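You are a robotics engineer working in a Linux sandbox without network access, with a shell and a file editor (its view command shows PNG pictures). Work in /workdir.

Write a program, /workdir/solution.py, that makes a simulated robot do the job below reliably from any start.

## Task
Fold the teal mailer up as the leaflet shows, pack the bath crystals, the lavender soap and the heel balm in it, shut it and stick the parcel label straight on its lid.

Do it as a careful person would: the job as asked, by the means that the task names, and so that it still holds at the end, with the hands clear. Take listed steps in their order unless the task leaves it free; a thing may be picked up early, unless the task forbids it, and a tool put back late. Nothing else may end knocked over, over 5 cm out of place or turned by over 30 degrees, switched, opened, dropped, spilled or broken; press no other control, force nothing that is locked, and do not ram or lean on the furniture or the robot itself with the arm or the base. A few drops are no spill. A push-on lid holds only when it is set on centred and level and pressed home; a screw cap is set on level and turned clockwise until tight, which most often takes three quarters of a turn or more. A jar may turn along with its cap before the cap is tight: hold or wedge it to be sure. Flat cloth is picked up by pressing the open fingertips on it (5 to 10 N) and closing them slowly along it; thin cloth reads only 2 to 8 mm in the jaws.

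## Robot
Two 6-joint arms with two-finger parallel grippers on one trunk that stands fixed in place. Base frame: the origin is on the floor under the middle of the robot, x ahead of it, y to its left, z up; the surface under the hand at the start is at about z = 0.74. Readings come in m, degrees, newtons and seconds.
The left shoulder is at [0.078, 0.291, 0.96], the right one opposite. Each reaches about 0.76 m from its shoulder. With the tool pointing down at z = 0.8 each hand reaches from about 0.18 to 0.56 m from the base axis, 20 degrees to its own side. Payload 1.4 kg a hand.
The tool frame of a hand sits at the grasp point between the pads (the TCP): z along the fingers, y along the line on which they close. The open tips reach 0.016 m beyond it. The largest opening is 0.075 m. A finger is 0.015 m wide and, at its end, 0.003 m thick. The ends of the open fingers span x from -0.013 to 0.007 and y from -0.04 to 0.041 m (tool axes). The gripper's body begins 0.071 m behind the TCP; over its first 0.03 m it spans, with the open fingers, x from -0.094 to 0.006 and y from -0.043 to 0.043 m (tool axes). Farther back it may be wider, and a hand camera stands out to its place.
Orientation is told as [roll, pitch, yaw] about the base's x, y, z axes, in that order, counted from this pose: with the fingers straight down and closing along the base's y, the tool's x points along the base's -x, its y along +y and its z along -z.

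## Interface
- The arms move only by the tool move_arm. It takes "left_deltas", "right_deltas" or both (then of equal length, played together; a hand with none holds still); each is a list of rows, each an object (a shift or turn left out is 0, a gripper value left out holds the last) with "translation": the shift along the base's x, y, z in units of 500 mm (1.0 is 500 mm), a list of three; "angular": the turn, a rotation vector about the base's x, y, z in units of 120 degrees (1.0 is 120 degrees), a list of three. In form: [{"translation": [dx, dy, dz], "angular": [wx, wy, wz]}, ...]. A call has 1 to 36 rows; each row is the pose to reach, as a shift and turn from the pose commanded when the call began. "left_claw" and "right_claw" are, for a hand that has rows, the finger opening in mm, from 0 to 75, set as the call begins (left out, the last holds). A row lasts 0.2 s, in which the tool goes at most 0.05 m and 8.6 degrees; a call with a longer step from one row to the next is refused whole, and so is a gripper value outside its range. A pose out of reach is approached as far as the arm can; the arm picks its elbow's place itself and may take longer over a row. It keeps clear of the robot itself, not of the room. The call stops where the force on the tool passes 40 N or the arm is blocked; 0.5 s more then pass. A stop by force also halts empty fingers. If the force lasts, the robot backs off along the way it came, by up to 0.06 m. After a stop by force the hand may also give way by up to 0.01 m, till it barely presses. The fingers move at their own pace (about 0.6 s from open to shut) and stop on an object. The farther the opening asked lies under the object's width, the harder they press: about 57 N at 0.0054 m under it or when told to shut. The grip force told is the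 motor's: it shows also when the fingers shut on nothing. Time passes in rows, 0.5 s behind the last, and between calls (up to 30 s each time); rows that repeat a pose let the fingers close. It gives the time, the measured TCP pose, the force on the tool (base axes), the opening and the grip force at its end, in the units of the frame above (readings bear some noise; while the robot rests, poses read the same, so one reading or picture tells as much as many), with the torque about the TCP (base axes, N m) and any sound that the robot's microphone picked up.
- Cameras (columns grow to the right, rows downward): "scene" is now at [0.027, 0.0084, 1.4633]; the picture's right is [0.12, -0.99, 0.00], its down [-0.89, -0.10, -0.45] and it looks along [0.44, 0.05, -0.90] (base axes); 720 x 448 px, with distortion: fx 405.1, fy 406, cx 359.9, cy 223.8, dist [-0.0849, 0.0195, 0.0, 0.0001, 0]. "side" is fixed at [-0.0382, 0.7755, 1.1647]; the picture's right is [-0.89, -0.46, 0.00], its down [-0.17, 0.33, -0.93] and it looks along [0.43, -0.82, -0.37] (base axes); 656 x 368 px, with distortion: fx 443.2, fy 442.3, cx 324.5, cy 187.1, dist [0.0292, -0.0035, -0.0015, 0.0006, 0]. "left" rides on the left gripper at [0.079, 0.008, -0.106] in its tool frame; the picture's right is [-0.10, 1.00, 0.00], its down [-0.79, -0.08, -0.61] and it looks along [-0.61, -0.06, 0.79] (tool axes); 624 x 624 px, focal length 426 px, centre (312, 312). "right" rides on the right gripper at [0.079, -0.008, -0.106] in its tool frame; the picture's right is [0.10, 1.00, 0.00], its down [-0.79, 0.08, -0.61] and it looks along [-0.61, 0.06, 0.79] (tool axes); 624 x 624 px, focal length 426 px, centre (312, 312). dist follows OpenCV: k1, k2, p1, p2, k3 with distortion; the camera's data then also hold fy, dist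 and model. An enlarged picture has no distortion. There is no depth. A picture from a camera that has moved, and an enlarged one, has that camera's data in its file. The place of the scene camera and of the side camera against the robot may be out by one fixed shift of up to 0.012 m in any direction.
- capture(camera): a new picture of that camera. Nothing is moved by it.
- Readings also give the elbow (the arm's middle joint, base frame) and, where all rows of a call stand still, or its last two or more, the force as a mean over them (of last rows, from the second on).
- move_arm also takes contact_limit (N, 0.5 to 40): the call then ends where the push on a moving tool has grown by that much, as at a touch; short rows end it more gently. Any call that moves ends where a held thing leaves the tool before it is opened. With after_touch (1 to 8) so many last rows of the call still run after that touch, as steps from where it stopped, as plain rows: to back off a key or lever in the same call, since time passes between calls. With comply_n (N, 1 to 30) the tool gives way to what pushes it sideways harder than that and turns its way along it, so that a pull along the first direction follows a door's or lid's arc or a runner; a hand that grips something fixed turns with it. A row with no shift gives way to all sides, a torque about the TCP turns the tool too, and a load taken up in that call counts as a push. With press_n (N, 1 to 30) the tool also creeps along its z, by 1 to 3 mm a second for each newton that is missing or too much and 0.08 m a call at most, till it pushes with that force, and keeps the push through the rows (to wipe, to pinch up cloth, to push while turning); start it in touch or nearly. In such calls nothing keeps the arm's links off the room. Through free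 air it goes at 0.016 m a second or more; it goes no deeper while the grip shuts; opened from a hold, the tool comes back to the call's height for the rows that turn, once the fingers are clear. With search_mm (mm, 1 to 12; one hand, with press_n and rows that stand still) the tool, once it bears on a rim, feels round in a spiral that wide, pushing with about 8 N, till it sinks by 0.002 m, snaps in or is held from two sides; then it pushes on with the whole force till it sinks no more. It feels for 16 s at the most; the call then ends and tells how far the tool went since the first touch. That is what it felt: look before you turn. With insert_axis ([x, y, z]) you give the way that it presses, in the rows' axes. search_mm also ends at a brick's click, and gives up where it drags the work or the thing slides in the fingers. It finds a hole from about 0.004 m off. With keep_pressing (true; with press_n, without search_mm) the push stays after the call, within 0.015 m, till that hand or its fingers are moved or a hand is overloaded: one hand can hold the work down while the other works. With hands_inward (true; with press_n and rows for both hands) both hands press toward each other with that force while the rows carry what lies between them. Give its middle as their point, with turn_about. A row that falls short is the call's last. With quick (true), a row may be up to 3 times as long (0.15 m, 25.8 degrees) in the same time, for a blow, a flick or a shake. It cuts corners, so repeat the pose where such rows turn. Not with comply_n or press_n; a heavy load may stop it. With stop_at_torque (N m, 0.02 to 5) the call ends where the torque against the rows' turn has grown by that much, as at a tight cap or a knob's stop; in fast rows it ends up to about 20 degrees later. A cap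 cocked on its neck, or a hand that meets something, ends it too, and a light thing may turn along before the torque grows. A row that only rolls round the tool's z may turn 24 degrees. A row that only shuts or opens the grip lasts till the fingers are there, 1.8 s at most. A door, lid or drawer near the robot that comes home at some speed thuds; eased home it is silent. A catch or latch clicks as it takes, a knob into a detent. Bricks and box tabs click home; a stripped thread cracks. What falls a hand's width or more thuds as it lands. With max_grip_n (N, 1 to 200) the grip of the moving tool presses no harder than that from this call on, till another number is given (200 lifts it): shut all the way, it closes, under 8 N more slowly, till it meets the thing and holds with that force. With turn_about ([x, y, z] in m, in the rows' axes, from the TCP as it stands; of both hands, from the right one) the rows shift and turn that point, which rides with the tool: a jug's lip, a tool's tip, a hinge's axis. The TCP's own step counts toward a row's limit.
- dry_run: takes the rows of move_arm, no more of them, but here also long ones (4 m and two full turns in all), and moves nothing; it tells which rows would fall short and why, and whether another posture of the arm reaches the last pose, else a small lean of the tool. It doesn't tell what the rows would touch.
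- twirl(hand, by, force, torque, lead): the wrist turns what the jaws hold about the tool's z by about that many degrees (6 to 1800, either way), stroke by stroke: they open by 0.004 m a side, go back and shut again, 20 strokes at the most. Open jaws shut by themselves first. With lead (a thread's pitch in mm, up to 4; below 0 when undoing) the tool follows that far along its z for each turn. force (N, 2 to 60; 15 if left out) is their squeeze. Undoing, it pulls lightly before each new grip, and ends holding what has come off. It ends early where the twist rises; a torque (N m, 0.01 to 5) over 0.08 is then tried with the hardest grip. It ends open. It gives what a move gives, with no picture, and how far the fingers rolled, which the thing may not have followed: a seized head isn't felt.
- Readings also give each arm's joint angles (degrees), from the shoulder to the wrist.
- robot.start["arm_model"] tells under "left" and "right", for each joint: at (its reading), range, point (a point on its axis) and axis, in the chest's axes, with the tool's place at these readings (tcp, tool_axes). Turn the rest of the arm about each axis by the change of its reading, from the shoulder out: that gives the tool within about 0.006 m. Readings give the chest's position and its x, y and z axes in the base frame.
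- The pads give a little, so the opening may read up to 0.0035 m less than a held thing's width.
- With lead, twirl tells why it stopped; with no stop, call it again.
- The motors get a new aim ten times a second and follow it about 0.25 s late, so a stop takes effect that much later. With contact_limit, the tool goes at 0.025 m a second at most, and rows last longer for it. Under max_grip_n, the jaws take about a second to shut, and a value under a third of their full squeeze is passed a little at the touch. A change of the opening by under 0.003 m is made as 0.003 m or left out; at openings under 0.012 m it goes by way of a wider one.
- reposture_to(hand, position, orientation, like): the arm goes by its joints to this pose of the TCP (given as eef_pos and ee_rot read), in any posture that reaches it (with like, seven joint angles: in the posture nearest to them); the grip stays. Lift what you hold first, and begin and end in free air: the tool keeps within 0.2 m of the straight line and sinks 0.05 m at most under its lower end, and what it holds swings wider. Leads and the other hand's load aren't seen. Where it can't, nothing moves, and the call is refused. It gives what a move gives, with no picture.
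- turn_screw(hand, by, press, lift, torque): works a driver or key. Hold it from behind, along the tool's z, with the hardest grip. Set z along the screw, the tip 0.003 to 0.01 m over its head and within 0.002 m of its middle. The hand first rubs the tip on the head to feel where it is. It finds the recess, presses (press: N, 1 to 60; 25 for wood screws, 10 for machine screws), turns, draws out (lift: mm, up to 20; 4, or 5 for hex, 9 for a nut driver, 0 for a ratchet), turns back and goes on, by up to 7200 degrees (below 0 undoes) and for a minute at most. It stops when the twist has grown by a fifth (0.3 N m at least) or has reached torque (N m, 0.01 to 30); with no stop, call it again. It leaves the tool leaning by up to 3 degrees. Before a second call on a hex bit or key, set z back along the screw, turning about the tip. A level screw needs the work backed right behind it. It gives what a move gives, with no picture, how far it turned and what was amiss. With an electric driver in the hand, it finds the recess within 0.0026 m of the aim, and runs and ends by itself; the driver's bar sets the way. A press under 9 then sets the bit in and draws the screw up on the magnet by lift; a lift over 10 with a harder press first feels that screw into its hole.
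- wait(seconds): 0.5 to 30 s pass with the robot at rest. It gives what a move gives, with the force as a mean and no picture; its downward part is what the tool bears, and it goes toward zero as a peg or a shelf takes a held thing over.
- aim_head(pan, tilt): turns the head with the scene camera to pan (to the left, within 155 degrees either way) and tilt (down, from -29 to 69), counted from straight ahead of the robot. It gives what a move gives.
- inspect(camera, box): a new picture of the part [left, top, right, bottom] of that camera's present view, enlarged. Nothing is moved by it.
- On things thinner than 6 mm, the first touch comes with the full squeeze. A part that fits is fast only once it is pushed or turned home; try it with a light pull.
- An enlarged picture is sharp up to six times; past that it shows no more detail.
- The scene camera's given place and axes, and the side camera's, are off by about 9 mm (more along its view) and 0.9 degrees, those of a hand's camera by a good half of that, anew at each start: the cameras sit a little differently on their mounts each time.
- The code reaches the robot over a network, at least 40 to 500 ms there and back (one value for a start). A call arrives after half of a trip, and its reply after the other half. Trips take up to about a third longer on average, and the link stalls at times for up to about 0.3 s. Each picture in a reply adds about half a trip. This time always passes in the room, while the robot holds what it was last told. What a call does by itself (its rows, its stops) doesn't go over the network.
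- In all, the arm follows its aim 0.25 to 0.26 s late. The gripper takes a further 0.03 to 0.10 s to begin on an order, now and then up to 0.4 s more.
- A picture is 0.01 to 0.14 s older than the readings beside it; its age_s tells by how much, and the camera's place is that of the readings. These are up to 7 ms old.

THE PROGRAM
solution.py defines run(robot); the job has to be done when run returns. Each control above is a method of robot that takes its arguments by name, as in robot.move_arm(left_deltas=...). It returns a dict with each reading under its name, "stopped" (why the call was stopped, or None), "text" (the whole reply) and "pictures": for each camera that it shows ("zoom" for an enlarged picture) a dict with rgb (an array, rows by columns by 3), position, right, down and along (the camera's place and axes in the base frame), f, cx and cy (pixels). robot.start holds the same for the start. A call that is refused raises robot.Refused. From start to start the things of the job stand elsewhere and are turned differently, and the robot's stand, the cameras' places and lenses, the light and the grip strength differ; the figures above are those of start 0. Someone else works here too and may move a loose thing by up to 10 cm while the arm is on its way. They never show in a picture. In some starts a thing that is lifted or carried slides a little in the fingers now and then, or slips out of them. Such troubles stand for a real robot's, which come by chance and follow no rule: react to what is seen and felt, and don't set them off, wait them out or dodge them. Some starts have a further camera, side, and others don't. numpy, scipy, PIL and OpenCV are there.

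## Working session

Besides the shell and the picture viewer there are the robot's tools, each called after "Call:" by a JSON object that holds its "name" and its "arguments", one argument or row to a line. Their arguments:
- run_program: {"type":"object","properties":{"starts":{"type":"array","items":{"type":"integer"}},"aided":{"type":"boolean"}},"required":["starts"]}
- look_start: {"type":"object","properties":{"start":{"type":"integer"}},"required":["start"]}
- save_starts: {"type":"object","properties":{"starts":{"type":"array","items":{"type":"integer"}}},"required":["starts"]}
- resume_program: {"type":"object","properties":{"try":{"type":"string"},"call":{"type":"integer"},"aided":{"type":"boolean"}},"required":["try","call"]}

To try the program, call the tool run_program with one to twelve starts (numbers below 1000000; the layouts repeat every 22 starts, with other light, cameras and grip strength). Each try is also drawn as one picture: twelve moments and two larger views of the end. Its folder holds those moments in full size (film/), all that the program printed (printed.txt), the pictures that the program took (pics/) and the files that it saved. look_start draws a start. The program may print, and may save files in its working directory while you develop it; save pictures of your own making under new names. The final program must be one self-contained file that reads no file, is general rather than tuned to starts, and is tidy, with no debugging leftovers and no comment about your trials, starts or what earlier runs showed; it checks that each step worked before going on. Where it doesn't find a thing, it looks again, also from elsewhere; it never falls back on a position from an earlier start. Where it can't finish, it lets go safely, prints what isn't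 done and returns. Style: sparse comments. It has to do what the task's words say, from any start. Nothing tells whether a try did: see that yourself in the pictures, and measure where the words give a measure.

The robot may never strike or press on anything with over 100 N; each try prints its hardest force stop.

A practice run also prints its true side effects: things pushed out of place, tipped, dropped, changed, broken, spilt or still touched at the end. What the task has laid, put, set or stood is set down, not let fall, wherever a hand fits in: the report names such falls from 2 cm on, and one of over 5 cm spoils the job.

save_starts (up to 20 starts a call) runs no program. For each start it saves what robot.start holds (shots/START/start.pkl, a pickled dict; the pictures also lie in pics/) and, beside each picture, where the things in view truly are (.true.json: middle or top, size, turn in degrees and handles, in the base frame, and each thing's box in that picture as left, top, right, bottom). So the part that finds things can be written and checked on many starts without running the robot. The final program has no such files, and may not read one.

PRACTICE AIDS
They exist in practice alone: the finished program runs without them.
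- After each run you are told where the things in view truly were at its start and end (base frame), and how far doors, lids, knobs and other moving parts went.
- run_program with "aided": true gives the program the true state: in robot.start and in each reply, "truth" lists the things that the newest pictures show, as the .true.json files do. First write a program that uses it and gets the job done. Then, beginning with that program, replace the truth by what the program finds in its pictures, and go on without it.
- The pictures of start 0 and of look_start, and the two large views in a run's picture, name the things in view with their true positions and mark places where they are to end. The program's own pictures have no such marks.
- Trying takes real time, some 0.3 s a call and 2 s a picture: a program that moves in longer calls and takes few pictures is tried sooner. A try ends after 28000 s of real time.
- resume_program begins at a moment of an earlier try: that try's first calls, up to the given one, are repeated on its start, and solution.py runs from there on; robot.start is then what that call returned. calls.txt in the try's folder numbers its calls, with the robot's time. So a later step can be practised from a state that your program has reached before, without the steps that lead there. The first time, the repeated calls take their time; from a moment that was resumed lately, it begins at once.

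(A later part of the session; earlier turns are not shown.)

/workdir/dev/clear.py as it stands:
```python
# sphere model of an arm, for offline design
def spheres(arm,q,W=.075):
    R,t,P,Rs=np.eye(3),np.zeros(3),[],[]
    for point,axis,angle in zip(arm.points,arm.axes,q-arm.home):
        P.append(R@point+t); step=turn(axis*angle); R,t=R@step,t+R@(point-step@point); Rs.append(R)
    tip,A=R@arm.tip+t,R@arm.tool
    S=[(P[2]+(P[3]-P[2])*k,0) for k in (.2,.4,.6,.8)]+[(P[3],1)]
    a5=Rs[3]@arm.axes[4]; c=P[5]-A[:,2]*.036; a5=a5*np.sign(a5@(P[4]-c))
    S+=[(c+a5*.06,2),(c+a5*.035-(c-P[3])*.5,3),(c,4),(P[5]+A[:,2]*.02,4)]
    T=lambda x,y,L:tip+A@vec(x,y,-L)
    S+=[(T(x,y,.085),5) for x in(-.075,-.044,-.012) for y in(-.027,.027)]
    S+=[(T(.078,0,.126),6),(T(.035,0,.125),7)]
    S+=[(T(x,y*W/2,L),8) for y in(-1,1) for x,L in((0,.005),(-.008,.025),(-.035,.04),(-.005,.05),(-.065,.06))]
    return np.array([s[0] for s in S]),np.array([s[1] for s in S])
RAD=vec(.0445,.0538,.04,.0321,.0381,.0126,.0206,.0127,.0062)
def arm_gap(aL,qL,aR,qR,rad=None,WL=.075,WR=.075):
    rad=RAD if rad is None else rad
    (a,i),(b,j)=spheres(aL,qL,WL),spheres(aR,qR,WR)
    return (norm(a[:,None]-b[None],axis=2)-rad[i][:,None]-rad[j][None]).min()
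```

```bash
cd /workdir; cat src/70_shut.py src/80_label.py src/90_run.py
```

```text
class Shutter(Folder):
    """Folds the lid's flaps and shuts the box."""

    def grasp(self, name, u, v, lean, **angles):
        """Fingertips at a point of a flap, pointing toward the box and leaning in from the side by this angle."""
        R, t = placed({**self.state, **angles})[name]
        outward, lean = vec(0, np.sign(v), 0), radians(lean)
        return R @ vec(u, v, 0) + t, tool_axes(R @ (vec(-cos(lean), 0, 0) - outward * sin(lean)), R @ outward)

    def pinch(self, arm, p, R, opening=.04, depth=.05, grip=60):
        self.hover(arm, p - R[:, 2] * depth, R, opening, p[2] - TABLE + .04)
        arm.line((p, R), tolerance=.003)
        if grip:
            self.nip(arm, CARD, grip)

    def fold_tuck(self, side, peak=128):
        """Pinch the tuck and turn it over while the lid leans back."""
        arm, tuck, lid = self.arms[side], self.state.get('tuck', 0), self.state.get('lid', 0)

        def hand(angle, lid, share=0):
            frame = placed({**self.state, 'lid': lid})['lid'][0]
            force = share * (crease_moment(angle, .164) + crease_moment(abs(lid), .175)) / .1135
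            return *self.grasp('tuck', .27, .055 * side, 30, tuck=angle, lid=lid), -frame[:, 2] * force, frame

        self.clamp(-side, -.04)
        self.pinch(arm, hand(tuck, lid)[0], hand(min(max(tuck, 18), 70), lid)[1])
        arm.follow([hand(tuck + (peak - tuck) * k, lid + (78 - peak - lid) * k, 1) for k in np.linspace(0, 1, 7)[1:]], 4)
        self.link.call('wait', seconds=DWELL)
        rest = peak - 56
        arm.push(hand(rest, 78 - peak, .3)[:3], hand(rest, -20)[:3], hand(rest, 78 - rest)[:3], hand(rest, -12)[:3], step=.012)
        self.let_go(arm, .04, -arm.pose()[1][:, 2] * .05)
        self.state.update(tuck=rest, lid=-15)
        self.clear(arm)
        self.let_go(self.arms[-side], .035, UP * .05)

    def hold_lid(self, side):
        arm = self.arms[side]
        p, R = self.grasp('tuck', .268, .052 * side, 40)
        self.pinch(arm, p, R)
        arm.push((p, R, -UP * 5))

    def fold_wing(self, side, peak=141):
        """One fingertip takes the wing round while the other hand holds the lid."""
        arm, holder, name = self.arms[side], self.arms[-side], 'wing' + SIDES[side]
        self.hold_lid(-side)
        held, now = holder.pose(holder.goal), self.state.get(name, 0)

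        def finger(angle, share=1, gap=0):
            frame = placed({**self.state, name: angle})[name][0]
            R = self.grasp(name, .196, .128 * side, 52, lid=0, **{name: np.interp(angle, (0, 90, 150), (5, 60, 80))})[1]
            bulk = abs(frame[:, 2] @ R) @ (.007, .002, 0)
            tip = self.spot(name, .196, .128 * side, -CARD / 2 - bulk - gap, **{name: angle})
            return tip, R, frame[:, 2] * share * crease_moment(angle, .104) / .041, frame

        def brace(stop):
            return *held, -UP * 5 - .8 * stop[2], np.eye(3)

        self.pinch(arm, *finger(now, gap=.012)[:2], 0, grip=0)
        stops = [finger(angle) for angle in np.linspace(now, peak, int((peak - now) / 14) + 2)[1:]]
        self.link.follow({arm: stops, holder: [brace(stop) for stop in stops]}, 4)
        self.link.call('wait', seconds=DWELL)
        stops = [finger(peak - 60 * k, 1 - k) for k in (.25, .5, .75, 1)] + [finger(peak - 70, 0, .01)]
        self.link.push({arm: [stop[:3] for stop in stops], holder: [brace(stop)[:3] for stop in stops]}, .012)
        p, R = arm.pose(arm.goal)
        arm.line((p - R[:, 2] * .05, R), tolerance=.02)
        self.state[name] = peak - 50
        self.clear(arm)
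        self.let_go(holder, .04, -held[1][:, 2] * .05)

    def shut(self, side):
        """One fingertip on the tuck and one on the lid bring the lid down and steer the tuck in."""
        arm, rest, start, v = self.arms[side], self.state['tuck'], self.state['lid'], .008 * side

        def hand(front, tilt, opening, down):
            across = self.way(cos(radians(tilt)), 0, sin(radians(tilt)))
            R = tool_axes(np.cross(self.way(0, 1), across) - self.way(0, .3 * side), self.way(0, side))
            return front + across * opening / 2 - R[:, 0] * .005 - self.way(1, 0, 1) * down * .0005, R, -UP * down, yawed(0), opening - .001

        def straddle(lid):
            return hand(self.spot('tuck', .2655, v, -CARD / 2, lid=lid, tuck=rest + 6), 0, .045, 1.5)

        def wedge(lid, tuck, depth, down=3):
            front, (R, t) = self.spot('tuck', .2355 + depth, v, -CARD / 2, lid=lid, tuck=tuck), placed({**self.state, 'lid': lid})['lid']
            tilt = lid + tuck / 2 - 92
            across = self.way(cos(radians(tilt)), 0, sin(radians(tilt)))
            return hand(front, tilt, min(((t - front) @ R[:, 2] - CARD / 2) / (across @ R[:, 2]), .076), down)

        def press(lid, tilt, opening, down=4):
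            rear = self.spot('lid', .186, v, -CARD / 2, lid=lid)
            return hand(rear - self.way(cos(radians(tilt)), 0, sin(radians(tilt))) * opening, tilt, opening, down)

        p, R, *_ = straddle(start)
        self.hover(arm, p + UP * .016 + self.way(.003, 0), R, .044, .2)
        arm.follow([straddle(lid) for lid in np.linspace(start + 2, 44, max(int((42 - start) / 6), 1) + 1)] +
                   [wedge(45, rest + 6, .037, 2), wedge(46, rest + 7, .043, 2.5), wedge(47, rest + 9, .048), *[wedge(49, 88, .049)] * 2,
                    wedge(50, 94, .049), wedge(51, 100, .049), wedge(52, 106, .048), wedge(54, 112, .047)] +
                   [wedge(lid, 113, .046) for lid in range(57, 73, 3)], 4)
        if norm(arm.pose()[0] - arm.pose(arm.goal)[0]) > .012:
            raise Trouble('the lid did not follow')
        arm.follow([press(75, 28, .058), press(78, 20, .063), press(81, 11, .068), press(84, 3, .076), press(88, 0, .076, 6),
                    press(91, 0, .076, 8), press(92, 0, .076, 11)], 3)
        arm.stay(3)
        self.rise(arm, .14)

    def press_lid(self, side):
        arm, p, R = self.arms[side], self.at(-.04, 0, LID_TOP), self.axes(0, 10, -15 * side)
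        self.hover(arm, p + UP * .04, R, .05)
        arm.push((p, R), (p, R, -UP * 15))
        arm.stay(3)
        self.rise(arm)

    def tilt_lid(self, side, end=46):
        """Slanted fingers on the lid's ridge draw it forward and keep the box on the table."""
        arm, start = self.arms[side], self.state['lid']

        def hand(lean, lid, share=1, gap=0):
            R, angle = self.axes(0, lean), radians(lid)
            pull = (crease_moment(lid - min(start, 0), .175) / .1135 - 3 * sin(angle)) / cos(angle)
            tip = self.spot('lid', .2365, .01 * side, -CARD / 2, lid=lid) + R @ (-.007 - gap, 0, .017)
            return tip, R, self.way(-pull, 0, -3) * share, np.eye(3)

        stops = arm.choose(lambda lean: [hand(lean, start, 0, .014), *[hand(lean, lid) for lid in np.linspace(start, end, 8)[1:]],
                                         hand(lean, end - 14, .5), hand(lean, end - 28, 0, .012)], (35, 42))
        self.hover(arm, *stops[0][:2], 0, .215)
        arm.follow(stops[1:-2], 1.2)
        self.link.call('wait', seconds=DWELL)
        arm.push(*[stop[:3] for stop in stops[-2:]])
        self.rise(arm, .21)

    def lid_angle(self):
        tuck = self.state['tuck']
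        self.observe('lid', rivals=[{'lid': lid} for lid in range(-15, 50, 18)] + [{'lid': 91, 'tuck': 89}])
        mouth = [self.at(u, v, LID_TOP) for u in np.arange(-.045, .05, .004) for v in np.arange(-.07, .07, .004)]
        covered = sample(self.view['mask'], project(self.view, mouth)).mean() > .93
        if not covered and self.state['lid'] > 60:
            self.observe('lid', rivals=[{'lid': 25, 'tuck': tuck}])
        self.state['tuck'] = tuck
        if covered:
            self.state['lid'] = self.lid_from_side(1)
        self.note('angle', 'lid', self.state['lid'])
        return self.state['lid']

    def lid_from_side(self, side):
        """From above, a lid that is nearly down looks shut; a low hand camera sees its slope."""
        arm = self.arms[side]
        self.hover(arm, self.at(0, .15 * side, .1), self.axes(-90 * side, 0, -40 * side), .075)
        self.link.call('wait', seconds=.5)
        pic, fits = arm.look(), []
        for lid in (50, 72, 81, 90):
            x, _, share = fit_outline(lambda x: [({**self.state, 'lid': x[6], 'tuck': 180 - x[6]}, moved_camera(pic, x[:6]))],
                                      [0] * 6 + [lid], [.004] * 3 + [.015] * 3 + [5])
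            fits.append((share, x[6]))
        self.note('side', fits)
        self.clear()
        return max(fits)[1]

    def close(self, place):
        for side in SIDES:
            name = 'wing' + SIDES[side]
            self.shift_box(*place)
            self.until(f'the {name} is not folded', lambda: self.angle(name) > 84, lambda: self.fold_wing(side))
        self.until('the tuck is not folded', lambda: self.angle('tuck') > 62, lambda: self.fold_tuck(1))
        self.shift_box(*place)
        self.until('the lid does not lean forward', lambda: self.lid_angle() > 11, lambda: self.tilt_lid(1))
        self.until('the lid is not shut', lambda: self.lid_angle() > 86,
                   lambda: self.shut(1) if self.state['lid'] < 68 else self.press_lid(1), 4)
        self.state.update(lid=91, tuck=89)



LABEL_V = -.017


def pinch_axes(yaw, pitch, skew=0):
    """The jaws close on a sheet that runs away at this yaw and pitch; the camera is on the right."""
    sheet = yawed(yaw) @ turn(vec(0, radians(pitch), 0)) @ yawed(skew)
    return tool_axes(sheet[:, 0], -sheet[:, 1])


class Labeller(Packer):
    """Peels the label off the feeder and sticks it on the shut lid."""

    def peel(self, label):
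        """Take the label by its overhang and lift it off; tells how the hand is turned against it."""
        arm = self.arms[-1]

        def path(stance):
            R = pinch_axes(label.yaw, *stance)
            return [(label.at(u - .04, 0, z), R, stance[1]) for u, z in
                    ((-.04, .05), (-.035, .01), (0, 0), (.002, .02), (.008, .04), (.016, .06), (.02, .09), (-.02, .12))]

        obstacles, self.link.obstacles = self.link.obstacles, []
        stops = arm.choose(path, [(pitch, skew) for skew in (0, -10, 10, -20, 20, -28) for pitch in (28, 34, 22)])
        poses, self.link.obstacles = [stop[:2] for stop in stops], obstacles
        self.hover(arm, *poses[0], .026)
        arm.line(poses[1], tolerance=.002)
        arm.line(poses[2], step=.008, tolerance=.0015)
        arm.stay(8, opening=0, max_grip_n=15)
        arm.push(*poses[3:], step=.005)
        return stops[0][2]

    def lay(self, skew):
        """Lay the hanging label down from its far end, pin it with the other hand and draw the fingers out."""
        right, left = self.arms[-1], self.arms[1]
        R, upright = pinch_axes(self.state['yaw'], 24, skew), self.axes(-90, 0, -25)

        def at(u, z):
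            return self.at(u - .0035, LABEL_V, LID_TOP + z)

        right.swing(at(-.024, .12), R)
        right.line((at(-.024, .075), R), tolerance=.002)
        right.push((at(-.024, .046), R), *[(at(.052 - .089 * cos(a), .089 * sin(a)), R) for a in radians([26, 20, 12, 6, 2.5])], step=.004)
        self.hover(left, at(.018, .012), upright, .05)
        left.push((at(.018, 0), upright, -UP * 10))
        left.stay(3)
        left.push((at(.018, .01), upright), (at(.005, .01), upright), (at(.005, 0), upright, -UP * 14))
        left.stay(2)
        p = at(-.037, .004) + R[:, 1] * np.sign(R[2, 1]) * .008
        right.push((p, R), opening=.016, step=.003)
        right.stay(3)
        right.push((p + self.way(-.016, 0), R), (p + self.way(-.035, 0, .003), R), step=.003)
        right.line((p + self.way(-.035, 0, .05), R), (p + self.way(-.02, -.15, .08), R), tolerance=.03)
        self.clear()

    def rub(self):
        """Press the label down all over."""
        arm, R = self.arms[1], self.axes(-90, 0, -20)
        for count, (u, v) in enumerate((u, v) for u in (0, -.018, .018) for v in (0, -.026, .026)):
            p = self.at(u, LABEL_V + v, LID_TOP)
            if not count:
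                self.hover(arm, p + UP * .01, R, .045)
            arm.push((p + UP * .008, R), (p, R), (p, R, -UP * 9), (p, R, -UP * 9), (p, R), (p + UP * .008, R))

    def label_on_lid(self):
        """Where the label lies on the lid (u, v, yaw), or None."""
        self.observe()
        label = fit_label(self.closer(self.at(0, 0, LID_TOP), .24), Block(self.at(0, LABEL_V, LID_TOP), self.state['yaw'], LABEL))
        if label:
            u, v, _ = (label.foot - self.at(0, 0)) @ yawed(self.state['yaw'])
            self.note('label', u, v, label.yaw - self.state['yaw'])
            return u, v, label.yaw - self.state['yaw']

    def stick(self, place):
        def work():
            self.shift_box(*place)
            self.lay(self.peel(self.see_label()))

        self.until('the label is not on the lid', self.label_on_lid, work)
        self.rub()
        u, _, yaw = self.label_on_lid() or (1, 0, 0)
        if abs(u) > .012 or abs(yaw) > 5:
            raise Trouble('the label does not lie straight on the lid')


def run(robot):
    job = Labeller(robot)
    todo = ['fold the mailer', 'pack the cartons', 'shut the lid', 'stick the label on']
    try:
        job.calibrate()
        ears, walls, box = job.plan_places()
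        job.make_room()
        for step in (lambda: job.fold(ears, walls), lambda: job.pack(box), lambda: job.close(box), lambda: job.stick(box)):
            step()
            todo.pop(0)
        job.clear()
    except (Trouble, robot.Refused) as trouble:
        print(f'Stopped: {trouble}. Not done: {", ".join(todo)}.')
        with contextlib.suppress(Trouble, robot.Refused):
            job.withdraw()
```

```bash
cd /workdir; cat src/75_pack.py src/35_things.py
```

```text
# Strips (u from, u to, half width) that the mailer and the hands take up: just over the table, and up to the feeder's top.
FLAT = [(-.122, .122, .149), (-.06, .06, .229), (.122, .292, .14)]
EARS_LOW, EARS_HIGH = FLAT + [(.06, .11, .185)], FLAT + [(-.03, .07, .27), (.04, .135, .25)]
ROLL_LOW, ROLL_HIGH = FLAT + [(-.14, .02, .315)], FLAT + [(-.15, .047, .365), (.04, .08, .25)]
BOX = [(-.07, .07, .12)]
# Where each carton goes (v, z): the smallest lies on the largest, so that the lid's wings find the floor free.
PACKING = {'bath crystals': (.032, CARD), 'lavender soap': (-.034, CARD), 'heel balm': (.03, CARD + .016)}
LEAN = 30


def gap(block, zones):
    """How far a block is from zones, each of them strips round a mailer at some x, y and yaw."""
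    rim = block.rim() * LEVEL
    return min(Block(vec(x, y, 0) + yawed(yaw)[:, 0] * (a + b) / 2, yaw, vec(b - a, 2 * v, 0)).gaps(rim).min()
               for strips, (x, y, yaw) in zones for a, b, v in strips)


def sweep(start, end):
    return [(FLAT, place) for place in np.linspace(start, end, 6)]


class Packer(Shutter):
    """Makes room on the table and puts the cartons in the box."""

    def __init__(self, robot):
        super().__init__(robot)
        self.zones, self.loose, self.sightings, self.carried = [], list(PACKING), {}, None

    def see_label(self):
        self.clear()
        for head in HEAD_POSES:
            rough = spot_label(self.overview(head))
            label = rough and fit_label(self.closer(rough.foot, .16), rough)
            if label:
                self.link.obstacles = [Block(label.at(.034, 0, -FEEDER[2]), label.yaw, FEEDER),
                                       Block(label.at(0, 0, -FEEDER[2]), label.yaw, LABEL + UP * FEEDER[2])]
                return label
        raise Trouble('the label was not found')

    def see_carton(self, name):
        self.clear()
        if (name, self.link.moves) not in self.sightings:
            self.sightings[name, self.link.moves] = self.seek_carton(name)
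        return self.sightings[name, self.link.moves]

    def seek_carton(self, name):
        for head in HEAD_POSES:
            rough = find_carton(self.overview(head), name, slack=.003)
            if rough:
                return find_carton(self.closer(rough.foot, .16), name) or rough
        for arm in self.arms.values():
            carton = find_carton(arm.look(), name, slack=.003)
            if carton:
                return carton
        raise Trouble(f'the {name} was not found')

    def plan_places(self):
        """Places for the ears, the side walls and the packing: well on the table, in reach and clear of the feeder."""
        def best(start, rows, strips, wish):
            def cost(place):
                tight = [max(.015 - gap(block, zones), 0) for block in self.link.obstacles for zones in ([(strips, place)], sweep(start, place)[2:])]
                return 15 * sum(tight) + norm((place - wish) * (2, 1, 0))

            return min((vec(x, y, 0) for x in rows for y in np.arange(0, .151, .01)), key=cost)

        self.see_label()
        self.observe()
        edge, now = bare_table(self.view)[1], vec(self.state['x'], self.state['y'], self.state['yaw'])
        rows = np.arange(.34, max(.415, edge + .1), .01)
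        ears = best(now, [x for x in rows if x > max(.375, edge + .085) and not .112 < x - edge < .135], EARS_HIGH, (.39, .02, 0))
        walls = best(ears, rows[rows > edge + .065], ROLL_HIGH, ears - (.01, 0, 0))
        box = vec(max(.39, edge + .07), 0, 0)
        self.zones = [(BOX, box), (EARS_LOW, ears), (ROLL_LOW, walls), *sweep(now, ears), *sweep(ears, walls)]
        self.note('places', edge, ears, walls, box)
        return ears[:2], walls[:2], box[:2]

    def grip(self, arm, carton, yaw, lean, margin=.014):
        """The pose that holds a carton across its width, if the hand can get there with some margin."""
        p, R = carton.foot + yawed(yaw) @ vec(-.005, 0, .008), yawed(yaw) @ grip_axes(0, lean)
        ways = [UP * .025, UP * .05, *(yawed(angle)[:, 0] * margin for angle in range(0, 360, 90))]
        if arm.reaches(*[(p + way, R) for way in ways], (self.above(arm, p, R, .13), R), spare=5 + 200 * margin):
            return p, R

    def stance(self, arm, carton, leans):
        """A yaw and a lean with which the hand can take the carton, or None."""
        outward = carton.foot - arm.points[0]
        yaws = sorted((carton.yaw, carton.yaw + 180), key=lambda yaw: -yawed(yaw)[:, 0] @ outward)
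        return next(((yaw, lean) for lean in leans for yaw in yaws if self.grip(arm, carton, yaw, lean)), None)

    def pick(self, arm, name, carton, yaw, lean):
        p, R = self.grip(arm, carton, yaw, lean)
        self.hover(arm, p + UP * .05, R, .075)
        seen = find_carton(arm.look(), name, slack=.003)
        self.note('pick', name, carton.foot, carton.yaw, seen and seen.foot - carton.foot, seen and seen.yaw)
        pose = seen and norm(seen.foot - carton.foot) < .03 and self.grip(arm, seen, yaw + wrapped(seen.yaw - yaw, 180), lean, 0)
        if not pose:
            raise Trouble(f'the {name} is not where it was')
        p, R = pose
        arm.line((p + UP * .025, R), (p, R), step=.012, tolerance=.002)
        self.nip(arm, carton.size[1], 10)
        self.carried = arm, carton, p, R
        self.rise(arm)
        self.holding(arm, carton)

    def holding(self, arm, carton):
        if abs(arm.width() - carton.size[1]) > .006:
            raise Trouble('the carton slipped out of the fingers')

    def put(self, arm, carton, p, R, play):
        self.holding(arm, carton)
        arm.line((p + UP * .006, R), step=.012, tolerance=.002)
        arm.push((p, R, -UP))
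        arm.stay(3, opening=carton.size[1] + play)
        self.carried = None
        arm.line((p + UP * .08, R), step=.015, tolerance=.02)

    def withdraw(self):
        """A carton that is still in the fingers goes back to where it was taken."""
        if self.carried:
            (arm, carton, p, R), self.carried = self.carried, None
            if abs(arm.width() - carton.size[1]) < .006:
                if norm(arm.pose()[0] - p) > .03:
                    self.rise(arm)
                    self.sidestep(arm)
                    self.hover(arm, p + UP * .03, R)
                self.put(arm, carton, p, R, .016)
        super().withdraw()

    def room_for(self, name):
        """How far each cell of GRID is from the table's rim and from the things on it."""
        cells = np.dstack([GRID, np.full(GRID.shape[:2], TABLE)])
        blocks = self.link.obstacles + [self.see_carton(other) for other in self.loose if other != name]
        return np.min([bare_table(self.overview())[0], *(block.gaps(cells) for block in blocks)], 0)

    def free_spot(self, arm, carton, lean, room):
        """The nearest place on the bare table that is out of the way and handy for packing."""
        cells = GRID[::4, ::4][room[::4, ::4] > .07]
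        for x, y in sorted(cells[cells[:, 1] * arm.side > .15], key=lambda cell: norm(cell - (.42, .38 * arm.side)))[:400]:
            yaw = degrees(np.arctan2(y - arm.points[0][1], x - arm.points[0][0]))
            spot = Block((x, y, TABLE), yaw, carton.size)
            if gap(spot, self.zones) > .035 and self.grip(arm, spot, yaw, LEAN) and self.grip(arm, spot, yaw, lean):
                return spot
        raise Trouble('there is no free place for a carton')

    def drag(self, arm, carton, room):
        """Draw a far carton nearer with the fingertips on its top."""
        heading = degrees(np.arctan2(*(carton.foot - arm.points[0])[1::-1]))
        top = carton.at(0, 0, carton.size[2])

        def free(shift):
            for k in np.linspace(0, 1, 6):
                rim = Block(carton.foot + shift * k, carton.yaw, carton.size + .02).rim()
                cells = np.round((rim[carton.gaps(rim) > .02, :2] - GRID[0, 0]) / CELL).astype(int)
                if (ndimage.map_coordinates(room, cells.T, order=0) == 0).any():
                    return False
            return True

        shifts = [-yawed(heading + angle)[:, 0] * length for length in np.arange(.04, .25, .02) for angle in (0, 20, -20, 40, -40, 60, -60)]
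        shift = next((shift for shift in shifts if free(shift) and self.stance(
            arm, Block(carton.foot + shift * (1 - .025 / norm(shift)), carton.yaw, carton.size), (LEAN, 15, 0))), None)
        if shift is None:
            raise Trouble('there is no room to draw a carton nearer')

        def course(lean):
            R = yawed(heading) @ grip_axes(0, lean)
            tip = top + UP * .007 * sin(radians(lean)) - R[:, 0] * LEVEL * .007
            return [(tip + UP * .02, R)] + [(tip + shift * k, R, -UP * 4, np.eye(3)) for k in (0, .25, .5, .75, 1, 1)]

        stops = arm.choose(course, (20, 30, 40, 50))
        self.hover(arm, *stops[0], .025)
        arm.follow(stops[1:], 3, LEVEL)

    def set_aside(self, name, carton):
        arm = self.arms[1 if carton.foot[1] > self.state['y'] else -1]
        stance, room = self.stance(arm, carton, (LEAN, 15, 0, 42)), self.room_for(name)
        if not stance:
            return self.drag(arm, carton, room)
        spot = self.free_spot(arm, carton, stance[1], room)
        self.note('aside', name, stance, spot.foot)
        self.pick(arm, name, carton, *stance)
        p, R = self.grip(arm, spot, spot.yaw, stance[1])
        self.hover(arm, p + UP * .03, R)
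        self.put(arm, carton, p, R, .016)

    def make_room(self):
        def blocking():
            cartons = sorted(((name, self.see_carton(name)) for name in CARTONS), key=lambda item: item[1].foot[0])
            return next((item for item in cartons if gap(item[1], self.zones) < .02), None)

        self.until('a carton lies in the way', lambda: not blocking(), lambda: self.set_aside(*blocking()), 8)

    def in_box(self, name):
        """Whether a carton is seen in its place, behind the front wall and clear of the side walls."""
        self.observe()
        pic, (_, width, height) = self.closer(self.at(0, 0), .24), CARTONS[name][0]
        u, v = np.mgrid[-.027:.056:.001, -.089:.089:.001]
        points = self.at(0, 0, PACKING[name][1] + height) + u[..., None] * self.way(1, 0) + v[..., None] * self.way(0, 1)
        seen = sample(carton_mask(pic, name).astype(np.float32), project(pic, points)) > .5
        patches = ndimage.label(ndimage.binary_opening(seen, np.ones((2, 2))))[0]
        across = v[patches == np.bincount(patches[patches > 0], minlength=2)[1:].argmax() + 1]
        self.note('in box', name, len(across), across.min(initial=1), across.max(initial=-1))
        return len(across) > 120 and np.ptp(across) > width / 2

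    def stow(self, name):
        carton, (v, z) = self.see_carton(name), PACKING[name]
        if Block(self.at(0, 0), self.state['yaw'], vec(.12, .2, .06)).gaps(carton.foot) == 0:
            raise Trouble(f'the {name} lies askew on the mailer')
        arm = self.arms[1 if carton.foot[1] > self.state['y'] else -1]
        stance, R = self.stance(arm, carton, [LEAN]), self.axes(0, LEAN)
        if not stance:
            return self.set_aside(name, carton)
        self.pick(arm, name, carton, *stance)
        arm.swing(self.at(-.035, .24 * arm.side, .13), R)
        arm.line((self.at(-.03, v, .12), R), (self.at(-.006, v, .085), R), step=.02)
        self.put(arm, carton, self.at(-.005, v, z + .008), R, .009)

    def pack(self, place):
        self.zones = self.zones[:1]
        for name in PACKING:
            self.shift_box(*place)
            self.until(f'the {name} is not in the mailer', lambda: self.in_box(name), lambda: self.stow(name), 6)
            self.loose.remove(name)
CARTONS = {'heel balm': (vec(.070, .040, .016), 49), 'bath crystals': (vec(.085, .052, .016), 28),
           'lavender soap': (vec(.075, .048, .017), 261)}
LABEL = vec(.100, .076, 0)
FEEDER = vec(.118, .120, .075)
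CORNERS = vec(*[(u, v, z) for u in (-.5, .5) for v in (-.5, .5) for z in (0, 1)])


class Block:
    """An upright box: the middle of its underside, its turn and its size."""

    def __init__(self, foot, yaw, size):
        self.foot, self.yaw, self.size = np.array(foot, float), yaw, size

    def at(self, *point):
        return self.foot + yawed(self.yaw) @ vec(*point)

    def corners(self):
        return self.foot + CORNERS * self.size @ yawed(self.yaw).T

    def rim(self):
        return self.foot + rim_samples(CORNERS[[0, 4, 6, 2], :2] * self.size[:2], .01)[0] @ yawed(self.yaw).T

    def gaps(self, points):
        """How far each point is from the block."""
        local = (points - self.foot) @ yawed(self.yaw) - UP * self.size / 2
        return norm(np.maximum(abs(local) - self.size / 2, 0), axis=-1)


def balanced(pic):
    """Hue, saturation and brightness, with the pale surroundings as neutral and of brightness 1."""
    rgb = cv2.GaussianBlur(pic['rgb'].astype(np.float32), (0, 0), .6)
    top = rgb.max(2)
    pale = (top - rgb.min(2) < .3 * top) & (top > .55 * np.percentile(top, 90))
    return cv2.cvtColor(rgb / (np.median(rgb[pale], 0) if pale.any() else np.float32(200)), cv2.COLOR_RGB2HSV).transpose(2, 0, 1)


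def on_level(pic, uv, height):
    """Where the rays of these pixels meet a level plane."""
    want = (uv - (pic['cx'], pic['cy'])) / pic['f']
    ray, (eye, axes) = want, camera_pose(pic)
    for _ in range(6):
        rays = np.c_[ray, np.ones(len(ray))] @ axes.T
        ray = ray + (uv - project(pic, eye + rays)) / pic['f']
    return eye + rays * ((height - eye[2]) / np.minimum(rays[:, 2], -1e-3))[:, None]


def carton_mask(pic, name):
    colour, (hue, saturation, brightness) = CARTONS[name][1], balanced(pic)
    mask = (abs(wrapped(hue - colour)) < (10 if colour < 90 else 25)) & (saturation > .15) & (brightness > .12)
    return cv2.morphologyEx(mask.astype(np.uint8), cv2.MORPH_CLOSE, np.ones((3, 3), np.uint8))


def find_carton(pic, name, slack=.002):
    """The carton on the table whose outline best fits a patch of its colour, or None."""
    size, mask = CARTONS[name][0], carton_mask(pic, name)
    angles = radians(np.arange(0, 360, 10))
    normals, best = np.array([cos(angles), sin(angles)]), (slack, None)
    for contour in cv2.findContours(mask, cv2.RETR_EXTERNAL, cv2.CHAIN_APPROX_NONE)[0]:
        hull = cv2.convexHull(contour)[:, 0]
        top = on_level(pic, hull + .5, TABLE + size[2] / 2)
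        centre, (a, b), yaw = cv2.minAreaRect(top[:, :2].astype(np.float32))
        inside = cv2.fillConvexPoly(np.zeros_like(mask), hull, 1) > 0
        if not .6 < a * b / (size[0] * size[1]) < 2.4 or not .15 < mask[inside].mean() < .85:
            continue
        reach, scale = ((hull + .5) @ normals).max(0), norm(top[0] - pic['position']) / pic['f']

        def misses(x):
            seen = (project(pic, Block((x[0], x[1], TABLE), x[2], size).corners()) @ normals).max(0)
            return np.r_[(seen - reach) * scale + x[3], x[3]]

        for start in (yaw, yaw + 90):
            fit = optimize.least_squares(misses, [*centre, start, 0], x_scale=[.01, .01, 10, .01])
            if np.sqrt(np.mean(fit.fun ** 2)) < best[0]:
                best = (np.sqrt(np.mean(fit.fun ** 2)), Block((*fit.x[:2], TABLE), fit.x[2], size))
    return best[1]


def spot_label(pic):
    """Rough place of a white sheet that has the dark feeder round its far end, or None."""
    height, half, best = TABLE + FEEDER[2], 25, (.62, None)
    brightness = plan_view(pic, balanced(pic)[2], height)
    light, dark = (brightness > .5).astype(np.float32), ((brightness < .42) & (brightness > 0)).astype(np.float32)
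    grid = np.mgrid[-half:half + 1, -half:half + 1].transpose(1, 2, 0) * CELL
    for yaw in range(-75, 76, 5):
        u, v = (grid @ yawed(yaw)[:2, :2]).transpose(2, 0, 1)
        beyond = np.maximum(abs(u) - LABEL[0] / 2, abs(v) - LABEL[1] / 2)
        sheet, rim = beyond < -.002, (beyond > .003) & (beyond < .018) & (u > -.012)
        score = cv2.filter2D(light, -1, sheet / sheet.sum()) * cv2.filter2D(dark, -1, rim / rim.sum())
        if score.max() > best[0]:
            best = (score.max(), Block((*GRID.reshape(-1, 2)[score.argmax()], height), yaw, LABEL))
    return best[1]


def fit_label(pic, label):
    """Lay the label's outline on the falls from white to a darker ground; None if too few are found."""
    grey = cv2.GaussianBlur(pic['rgb'][..., 0].astype(np.float32), (0, 0), .8)
    rim, normals = rim_samples(CORNERS[[0, 4, 6, 2], :2] * LABEL[:2], .003)
    for reach in (.008, .005, .003, .003):
        steps = np.arange(-reach - .002, reach + .002, .0002)
        line = sample(grey, project(pic, label.foot + (rim[:, None] + steps[:, None] * normals[:, None]) @ yawed(label.yaw).T))
        outside = np.maximum.accumulate(line[:, ::-1], 1)[:, ::-1]
        fall = outside[:, :-16] - outside[:, 16:]
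        ok, out = fall.max(1) > .3 * np.percentile(line, 90), steps[8:-8][fall.argmax(1)]
        if ok.mean() < .45:
            return None
        J = np.c_[normals[:, :2], np.cross(rim, normals)[:, 2], np.ones(len(rim))][ok]
        x = optimize.least_squares(lambda x: np.r_[J @ x - out[ok], x[3]], np.zeros(4), loss='cauchy', f_scale=reach / 5).x
        label = Block(label.at(x[0], x[1], 0), label.yaw + degrees(x[2]), LABEL)
    return label if (abs(J @ x - out[ok]) < .0015).sum() > .4 * len(rim) else None


def bare_table(pic):
    """How far each cell of GRID is from anything but the bare table, and the x of the table's near edge."""
    _, saturation, brightness = balanced(pic)
    bare = plan_view(pic, ((saturation < .2) & (brightness > .45)).astype(np.float32)) > .5
    rows, covered = GRID[:, 0, 0], bare | (plan_view(pic, pic['mask']) > .5)
    edge = rows[(covered[:, abs(GRID[0, :, 1]) < .35].mean(1) < .45) & (rows < .4)].max(initial=rows[0]) + CELL / 2
    return ndimage.distance_transform_edt(ndimage.median_filter(bare, 3) & (GRID[..., 0] > edge)) * CELL, edge
```

```bash
cd /workdir; cat dev/devrun.py dev/kin.py dev/plan.py dev/sub.py dev/e.py
```

```text
import os, pickle, sys, time, json, traceback
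np.set_printoptions(precision=4, suppress=True, linewidth=200)
SHORT={'front wall':'front','back wall':'back','outer wall':'outer','wall top':'top','inner wall':'inner','lid wing':'wing'}
def tname(n):
    n=n[12:]; tag=''
    if n.startswith('left '): n,tag=n[5:],'L'
    if n.startswith('right '): n,tag=n[6:],'R'
    return SHORT.get(n,'tuck' if 'tuck' in n or 'flap' in n else n)+tag
def tstate(truth):
    s={}
    for t in truth:
        if t['name']=='teal mailer': s.update(x=t['centre'][0],y=t['centre'][1],yaw=wrapped(t['yaw']+90),tilt=t['tilt'],z=t['centre'][2]-.741)
        if 'now' in t: s[tname(t['name'])]=t['now']
    for t in truth:
        for w,k in(('front',1),('back',-1)):
            if t['name'].endswith(w+' ear') and 'axis' in t:
                a=np.array(t['axis']); a=a*np.sign(a[2]) if abs(a[2])>.3 else None
                if a is not None and w not in s: s[w]=90+k*np.degrees(np.arcsin(a[0]))
    for t in truth:
        if t['name'].endswith('lid wing') and 'lid' not in s and 'yaw' in s:
            a=np.array(t['axis'])@yawed(s['yaw'])*(1 if 'left' in t['name'] else -1); s['lid']=-np.degrees(np.arctan2(a[0],a[2]))+90-s.get('back',90)
    return s
ONLY=None
def brief(s):
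    s={k:v for k,v in s.items() if not(k[:-1] in('front ear','back ear','outer','top','inner') or k in('front','back')) or abs(v-90)>3.5 or ONLY}
    o='(%.0f,%.0f,%.1f'%(s['x']*1e3,s['y']*1e3,s['yaw']) if 'x' in s else '('
    if s.get('tilt'): o+=' tilt%d'%s['tilt']
    return o+') '+' '.join('%s=%.0f'%(k.replace('front ear','fe').replace('back ear','be'),v) for k,v in sorted(s.items()) if k not in("x","y","z","yaw","tilt") and abs(v)>1.5 and (ONLY is None or k in ONLY))
_call=Link.call
def _logged(self,name,**args):
    r=_call(self,name,**args); self.n=getattr(self,'n',0)+1
    if 'truth' in r: self.truth=r['truth']
    job=self.job
    if 'truth' in r and not job.verbose:
        T=tstate(r['truth']); W=self.__dict__.setdefault('watch',{})
        if 'front' in T and abs(T['front']-W.get('front',0))>2 and 'back earL' in job.state:
            W['front']=T['front']; print(self.n,'WATCH front %.0f'%T['front'],*[f.name for f in traceback.extract_stack()[-9:-1] if f.name[0]!='<'])
    if name=='move_arm' and job.verbose:
        for a in job.arms.values():
            if a.name+'_deltas' in args:
                F=yawed(job.state['yaw']) if job.state else np.eye(3); o=job.at(0,0) if job.state else 0
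                L=lambda p:'%.0f,%.0f,%.0f'%tuple(F.T@(p-o)*1e3)
                extra=[l for l in r['text'].split('\n') if not l.startswith(('left_','right_','time_s','chest','head','left joints','right joints','stopped','stops so'))]
                print(self.n,a.name[0],L(a.pose(a.goal)[0]),'at',L(a.pose()[0]),'F%.0f,%.0f,%.0f'%tuple(F.T@a.force()),'w%.1f'%(a.width()*1e3),(r['stopped'] or '')[:120],*([np.round(degrees(a.aim-a.read()+np.r_[a.force(),r[a.name+'_torque']-np.cross(a.pose()[1][:,2]*TIP,a.force())]@a.chain(a.read())[2]/STIFFNESS),1)] if job.verbose==2 else []),brief(tstate(getattr(self,'truth',[]))),*extra)
    return r
Link.call=_logged
def _note(self,*w):
    if w[0] in QUIET: return
    if w[0]=='dump':
        _,name,A,F,Ls=w; k=np.argmax(Ls); self.dump=' line %.2f@%d fit-ok %d..%d'%(Ls[k],A[k],*A[F>F.max()-.003][[0,-1]])
        pickle.dump((w,self.state,self.head_error,tstate(getattr(self.link,'truth',[]))),open('gauge%d.pkl'%self.link.n,'wb')); return
    T=tstate(getattr(self.link,'truth',[])); extra=''
    if w[0] in('observe','track'):
        if T and 'x' in T:
            S=w[1]; e=(S['x']-T['x'],S['y']-T['y'],wrapped(S['yaw']-T['yaw']))
            e=np.array(e); e,self.e0=e-getattr(self,'e0',0),e
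            if np.hypot(*e[:2])<.004 and abs(e[2])<2 and (w[3]>1.06 if len(w)>3 else w[2]>.5): return
            w=(w[0],brief({k:S[k] for k in('x','y','yaw')}),*w[2:],'TRUE',T)
        else:
            if (w[3]>1.06 if len(w)>3 else w[2]>.5): return
    if w[0]=='angle': extra='true %s @(%.0f,%.0f,%.0f)'%(T.get(w[1]),self.state['x']*1e3,self.state['y']*1e3,self.state['yaw'])+self.__dict__.pop('dump','')
    if w[0]=='TROUBLE': extra=brief(T)
    print(getattr(self.link,'n',0),' '.join(('%.3f'%x if isinstance(x,float) else brief(x) if isinstance(x,dict) else str(x)) for x in w),extra)
QUIET=['survey','adjust']
Cell.note=_note
def save(job,name):
    job.ck=name
    d={k:v for k,v in job.__dict__.items() if k not in('link','arms','shots')}
    arms={s:{k:v for k,v in a.__dict__.items() if k!='link'} for s,a in job.arms.items()}
    d['_link']=dict(obstacles=[(b.foot,b.yaw,b.size) for b in job.link.obstacles],moves=job.link.moves); d['sightings']={}; d['view']=None; d['taken']=(d['taken'][0],-1)
    pickle.dump((d,arms,job.link.n,job.link.last),open('ck_%s.pkl'%name,'wb'))
    print('CK',name,job.link.n,'| est',brief(job.state),'| true',brief(tstate(getattr(job.link,'truth',[]))))
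def begin(robot,cls):
    if 'arm_model' in robot.start and robot.start['time_s']<.5:
        job=cls(robot); job.link.n=0
    else:
        d,arms,n,last=pickle.load(open('/workdir/runs/'+RESUME,'rb'))
        job=cls.__new__(cls); job.__dict__.update(d); job.link=Link(robot); job.link.n=n; job.arms={}; job.link.__dict__.update(d.get('_link',{})); job.link.obstacles=[Block(*b) for b in job.link.obstacles]
        if 'left_joint angles' not in robot.start: job.link.last=last
        for s,v in arms.items():
            a=job.arms[s]=Arm.__new__(Arm); a.lever=np.zeros(3); a.__dict__.update(v); a.link=job.link; job.link.arms.append(a)
    job.__dict__.setdefault('carried',None); job.link.job=job; job.verbose=False; job.link.truth=robot.start.get('truth',[])
    return job
def zoom(job,cam='side',P=(0,0,.03),half=110):
    n=int(os.getcwd().split('start')[1].split('_')[0])
    pic=pickle.load(open('/workdir/shots/%d/start.pkl'%(n%22),'rb'))['pictures'][cam] if cam!='scene' else job.scene_pose
    u=project(pic,job.at(*P)); H,W=pic['rgb'].shape[:2]
    job.link.call('inspect',camera=cam,box=[max(0,int(u[0]-half)),max(0,int(u[1]-half*.6)),min(W,int(u[0]+half)),min(H,int(u[1]+half*.6))])

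def things(job):
    for t in job.link.truth:
        if t['name'] in CARTONS or t['name']=='parcel label':
            print('   T',t['name'],np.round((np.array(t['centre'])-job.at(0,0))@yawed(job.state['yaw'])*1e3),round(t['yaw']-job.state['yaw']),t['tilt'])
def whole(robot,stop=None,verbose=(),job=None):
    job=job or begin(robot,Labeller); t0=time.time()
    def prep(): job.places=job.plan_places(); job.make_room()
    steps=[('cal',job.calibrate),('room',prep),('fold',lambda:job.fold(*job.places[:2])),('pack',lambda:job.pack(job.places[2])),
           ('close',lambda:job.close(job.places[2])),('stick',lambda:job.stick(job.places[2]))]
    names=[s[0] for s in steps]; done=getattr(job,'stage',-1)
    try:
        for i,(name,f) in enumerate(steps):
            if i<=done: continue
            job.verbose=name in verbose
            f(); job.stage=i; save(job,name)
            if name in('pack','stick'): things(job)
            if name==stop: break
        print('DONE',job.link.n,'t=%.0f'%job.link.last['time_s'],'real %.0f'%(time.time()-t0))
    except (Trouble,robot.Refused) as e:
        print('FAILED',job.link.n,repr(e),brief(tstate(job.link.truth))); print(''.join(traceback.format_tb(e.__traceback__)[-4:])[-900:]); things(job)

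def wrap(cls,name,only,ck=None,verbose=True):
    f=getattr(cls,name)
    def g(self,*a,**k):
        global ONLY
        if ck: save(self,ck+('%d'%self.link.n if os.path.exists('ck_%s.pkl'%ck) else ''))
        self.verbose=verbose; ONLY=only
        try: return f(self,*a,**k)
        finally: self.verbose=False; ONLY=None
    setattr(cls,name,g)

def logged(robot,job=None,**k):
    so=sys.stdout; sys.stdout=open('log.txt','w',buffering=1)
    try: whole(robot,job=job,**k)
    except Exception: print('FAILED crash'); traceback.print_exc(file=sys.stdout)
    sys.stdout=so
    print(''.join(l[:150]+'\n' for l in open('log.txt').read().split('\n') if 'DONE' in l or 'FAILED' in l))
# offline kinematic replay: reach, arm-arm gap, table and card clearance
exec(open('/workdir/dev/off.py').read()); exec(open('/workdir/dev/clear.py').read())
LOG={}
def hand_cloud(W):
    P=[];T=[]
    for L in (25,33,42,52,62,72,80):
        xb=np.interp(L,(0,20,40,57,62,80),(-7,-24,-45,-70,-95,-95)); t=np.interp(L,(0,20,33,72),(2,5,8,24))
        for s in(-1,1):
            for x in np.linspace(xb,7,4):
                for y in (W*500,min(W*500+t,max(43,W*500+12))): P.append((x,s*y,-L)); T.append('finger')
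    for L in(80,100,117):
        for x in np.linspace(-94,6,5):
            for y in np.linspace(-43,43,4): P.append((x,y,-L)); T.append('body')
    for x in(60,95):
        for y in(-22,22):
            for L in(111,141): P.append((x,y,-L)); T.append('cam')
    return np.array(P)/1000,np.array(T)
def panel_dist(frame,shape,P):
    R,t=frame; Q=(P-t)@R; a,b=shape,np.roll(shape,-1,0); d=b-a
    k=np.clip(((Q[:,None,:2]-a)*d).sum(2)/(d*d).sum(1),0,1)
    e=norm(Q[:,None,:2]-a-k[...,None]*d,axis=2).min(1)
    e=np.where(in_polygon(shape,Q[:,:2]),0,e)
    return np.hypot(e,Q[:,2])-CARD/2
def card_gaps(a,state,q=None):
    q=a.goal if q is None else q
    p,R=a.pose(q); C,T=hand_cloud(a.W); C=C@R.T+p
    S,i=spheres(a,q,a.W); m=i<5; P=np.r_[C,S[m]]; rad=np.r_[np.zeros(len(C)),RAD[i[m]]]; T=np.r_[T,['wrist']*m.sum()]
    out={}
    for name,fr in placed(state).items():
        d=panel_dist(fr,PANELS[name][3],P)-rad
        for part in('finger','body','cam','wrist'): out[a.name[0]+part+'/'+name]=d[T==part].min()
    out[a.name[0]+'body/table']=(P[T!='finger',2]-rad[T!='finger']).min()-TABLE
    return out
def _play(self,plans,**o):
    n=max(map(len,plans.values())); plans={a:a.stretched(p,n) for a,p in plans.items()}; stop=None; job=self.job
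    for a in job.arms.values():
        if a.name+'_claw' in o: a.W=o[a.name+'_claw']/1e3
    if 'contact_limit' in o: n=max(1,n-3); stop='touch'
    LOG['calls']=LOG.get('calls',0)+(n+35)//36
    for k in range(n):
        for a,plan in plans.items():
            a.goal,a.load=plan[k]; a.aim=a.goal
            if 'near' in LOG:
                if job.check:
                    for key,d in card_gaps(a,job.state).items(): LOG['near'][key]=min(LOG['near'].get(key,1),d)
                if job.watch: job.watch(a,*a.pose())
        if 'near' in LOG:
            L,R=job.arms[1],job.arms[-1]; LOG['rows']+=1
            LOG['gap']=min(LOG['gap'],arm_gap(L,L.goal,R,R.goal,WL=L.W,WR=R.W))
    return stop
Link.play=_play
Arm.read=lambda s:s.goal if hasattr(s,'goal') else radians(s.link.last[s.name+'_joint angles'])[JOINTS]
Arm.width=lambda s:s.W+.02
Arm.settle=lambda s,*a:None
Link.call=lambda s,name,**k:s.last
def fake(cls,x=.39,y=0,yaw=0,check=True,**angles):
    LOG.clear()
    job=cls(FakeRobot()); job.link.job=job; job.state=dict(x=x,y=y,yaw=yaw,**angles); job.watch=None; job.check=check
    job.track=lambda *a,**k:1; job.overview=lambda:None
    for a in job.arms.values(): a.W=.075
    for a in job.arms.values(): job.park(a)
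    return job
def step(name,f,lim=.012,skip=()):
    LOG.update(gap=1,rows=0,calls=0,near={})
    try: f(); e=''
    except Trouble as err: e='!! '+str(err)
    near=' '.join('%s=%.0f'%(k,v*1e3) for k,v in sorted(LOG['near'].items(),key=lambda kv:kv[1]) if v<lim and not any(s in k for s in skip))
    print('%-9s gap %3.0f rows %d calls %d %s | %s'%(name,LOG['gap']*1e3,LOG['rows'],LOG['calls'],e,near))
EARS={'front':89,'back':90,'front earL':90,'front earR':90,'back earL':92,'back earR':92}
WALL=lambda t:{'outer'+t:90,'top'+t:80,'inner'+t:100}
BOXSTATE={**EARS,**WALL('L'),**WALL('R')}
# offline check of the planner on the saved layouts
exec(open('/workdir/dev/kin.py').read())
Cell.note=lambda *a:None
Cell.nip=lambda s,arm,t,g:setattr(arm,'W',t)
real_bt=bare_table
def one(n):
    T=alltruth(n); m=tstate(list(T.values())); job=fake(Labeller,m['x'],m['y'],m['yaw'],check=False); out=[]
    t=T['parcel label']; label=Block(t['centre'],t['yaw']+90,LABEL)
    C={k:Block((*T[k]['centre'][:2],TABLE),T[k]['yaw'],CARTONS[k][0]) for k in CARTONS}
    edge=real_bt(prepared(FakeRobot(n).start['pictures']['scene']))[1]
    job.link.obstacles=[Block(label.at(.034,0,-FEEDER[2]),label.yaw,FEEDER),Block(label.at(0,0,-FEEDER[2]),label.yaw,LABEL+UP*FEEDER[2])]
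    P=np.dstack([GRID,np.full(GRID.shape[:2],TABLE)]).reshape(-1,3); flat=[True]
    def bt(pic):
        S=job.state; B=[Block(job.at((a+b)/2,0),S['yaw'],vec(b-a,2*v,.1)) for a,b,v in (FLAT if flat[0] else [(-.06,.06,.1),(.06,.2,.17)])]
        f=job.link.obstacles[0]; B.append(Block(f.foot*(1.1,1.1,1),f.yaw,f.size))
        d=np.min([b.gaps(P) for b in [*C.values(),*job.link.obstacles,*B]],0).reshape(GRID.shape[:2])
        return np.minimum(d,np.clip(GRID[...,0]-edge,0,1)),edge
    globals()['bare_table']=bt
    job.see_label=lambda:label; job.observe=lambda *a:1
    t0=time.time(); pl=job.plan_places(); out.append('%d e%.3f %s t%.1f'%(n,edge,' '.join('(%.2f,%.2f)'%tuple(p) for p in pl),time.time()-t0))
    room=min(gap(b,[(EARS_HIGH,(*pl[0],0)),(ROLL_HIGH,(*pl[1],0))]) for b in job.link.obstacles); out.append('room%.0f'%(room*1e3)+' sw'+','.join('%.0f'%(1e3*min(gap(b,[z]) for b in job.link.obstacles)) for z in job.zones[3:9]))
    def aside(k):
        c=C[k]; arm=job.arms[1 if c.foot[1]>job.state['y'] else -1]; st=job.stance(arm,c,(LEAN,15,0,42))
        if st:
            C[k]=job.free_spot(arm,c,st[1],bt(0)[0]); out.append('%s:l%d>(%.2f,%.2f)'%(k[0],st[1],*C[k].foot[:2]))
        else:
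            got=[]; f=arm.follow; arm.follow=lambda stops,*m:got.append(stops[-1][0]-stops[0][0]); job.drag(arm,c,bt(0)[0]); del arm.follow; job.clear()
            C[k]=Block(c.foot+got[0],c.yaw,c.size); out.append('%s:DRAG(%.2f,%.2f)'%(k[0],*got[0][:2]))
    try:
        for i in range(8):
            b=[k for k in sorted(C,key=lambda k:C[k].foot[0]) if gap(C[k],job.zones)<.02]
            if not b: break
            aside(b[0])
        job.slide(*pl[0]); job.clear(); job.slide(*pl[1]); job.clear()
        job.state.update(x=pl[2][0],y=0); flat[0]=False; job.zones=job.zones[:1]; out.append('|')
        for k in PACKING:
            for i in range(5):
                arm=job.arms[1 if C[k].foot[1]>0 else -1]
                if job.stance(arm,C[k],[LEAN]): break
                aside(k)
            else: out.append('STUCK '+k)
            del C[k]
        LOG.update(gap=1,rows=0,calls=0,near={})
        sk=job.peel(label); out.append('skew%d'%sk); job.lay(sk)
    except Trouble as e: out.append('!!'+str(e))
    return ' '.join(out)
if __name__=='__main__':
    from multiprocessing import Pool
    with Pool(2) as p:
        for r in p.map(one,range(20)): print(r)
def sub(p,a,b):
    p='/workdir/src/'+[f for f in __import__('os').listdir('/workdir/src') if f.startswith(p)][0]
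    s=open(p).read(); assert s.count(a)==1,(p,a,s.count(a)); open(p,'w').write(s.replace(a,b))
def run(robot):
    wrap(Shutter,'shut',['lid','tuck'],'tilt')
    wrap(Folder,'side_wall',['front','back','outerL','topL','innerL','outerR','topR','innerR','front earL','front earR','back earL','back earR'],'wall')
    logged(robot)
```

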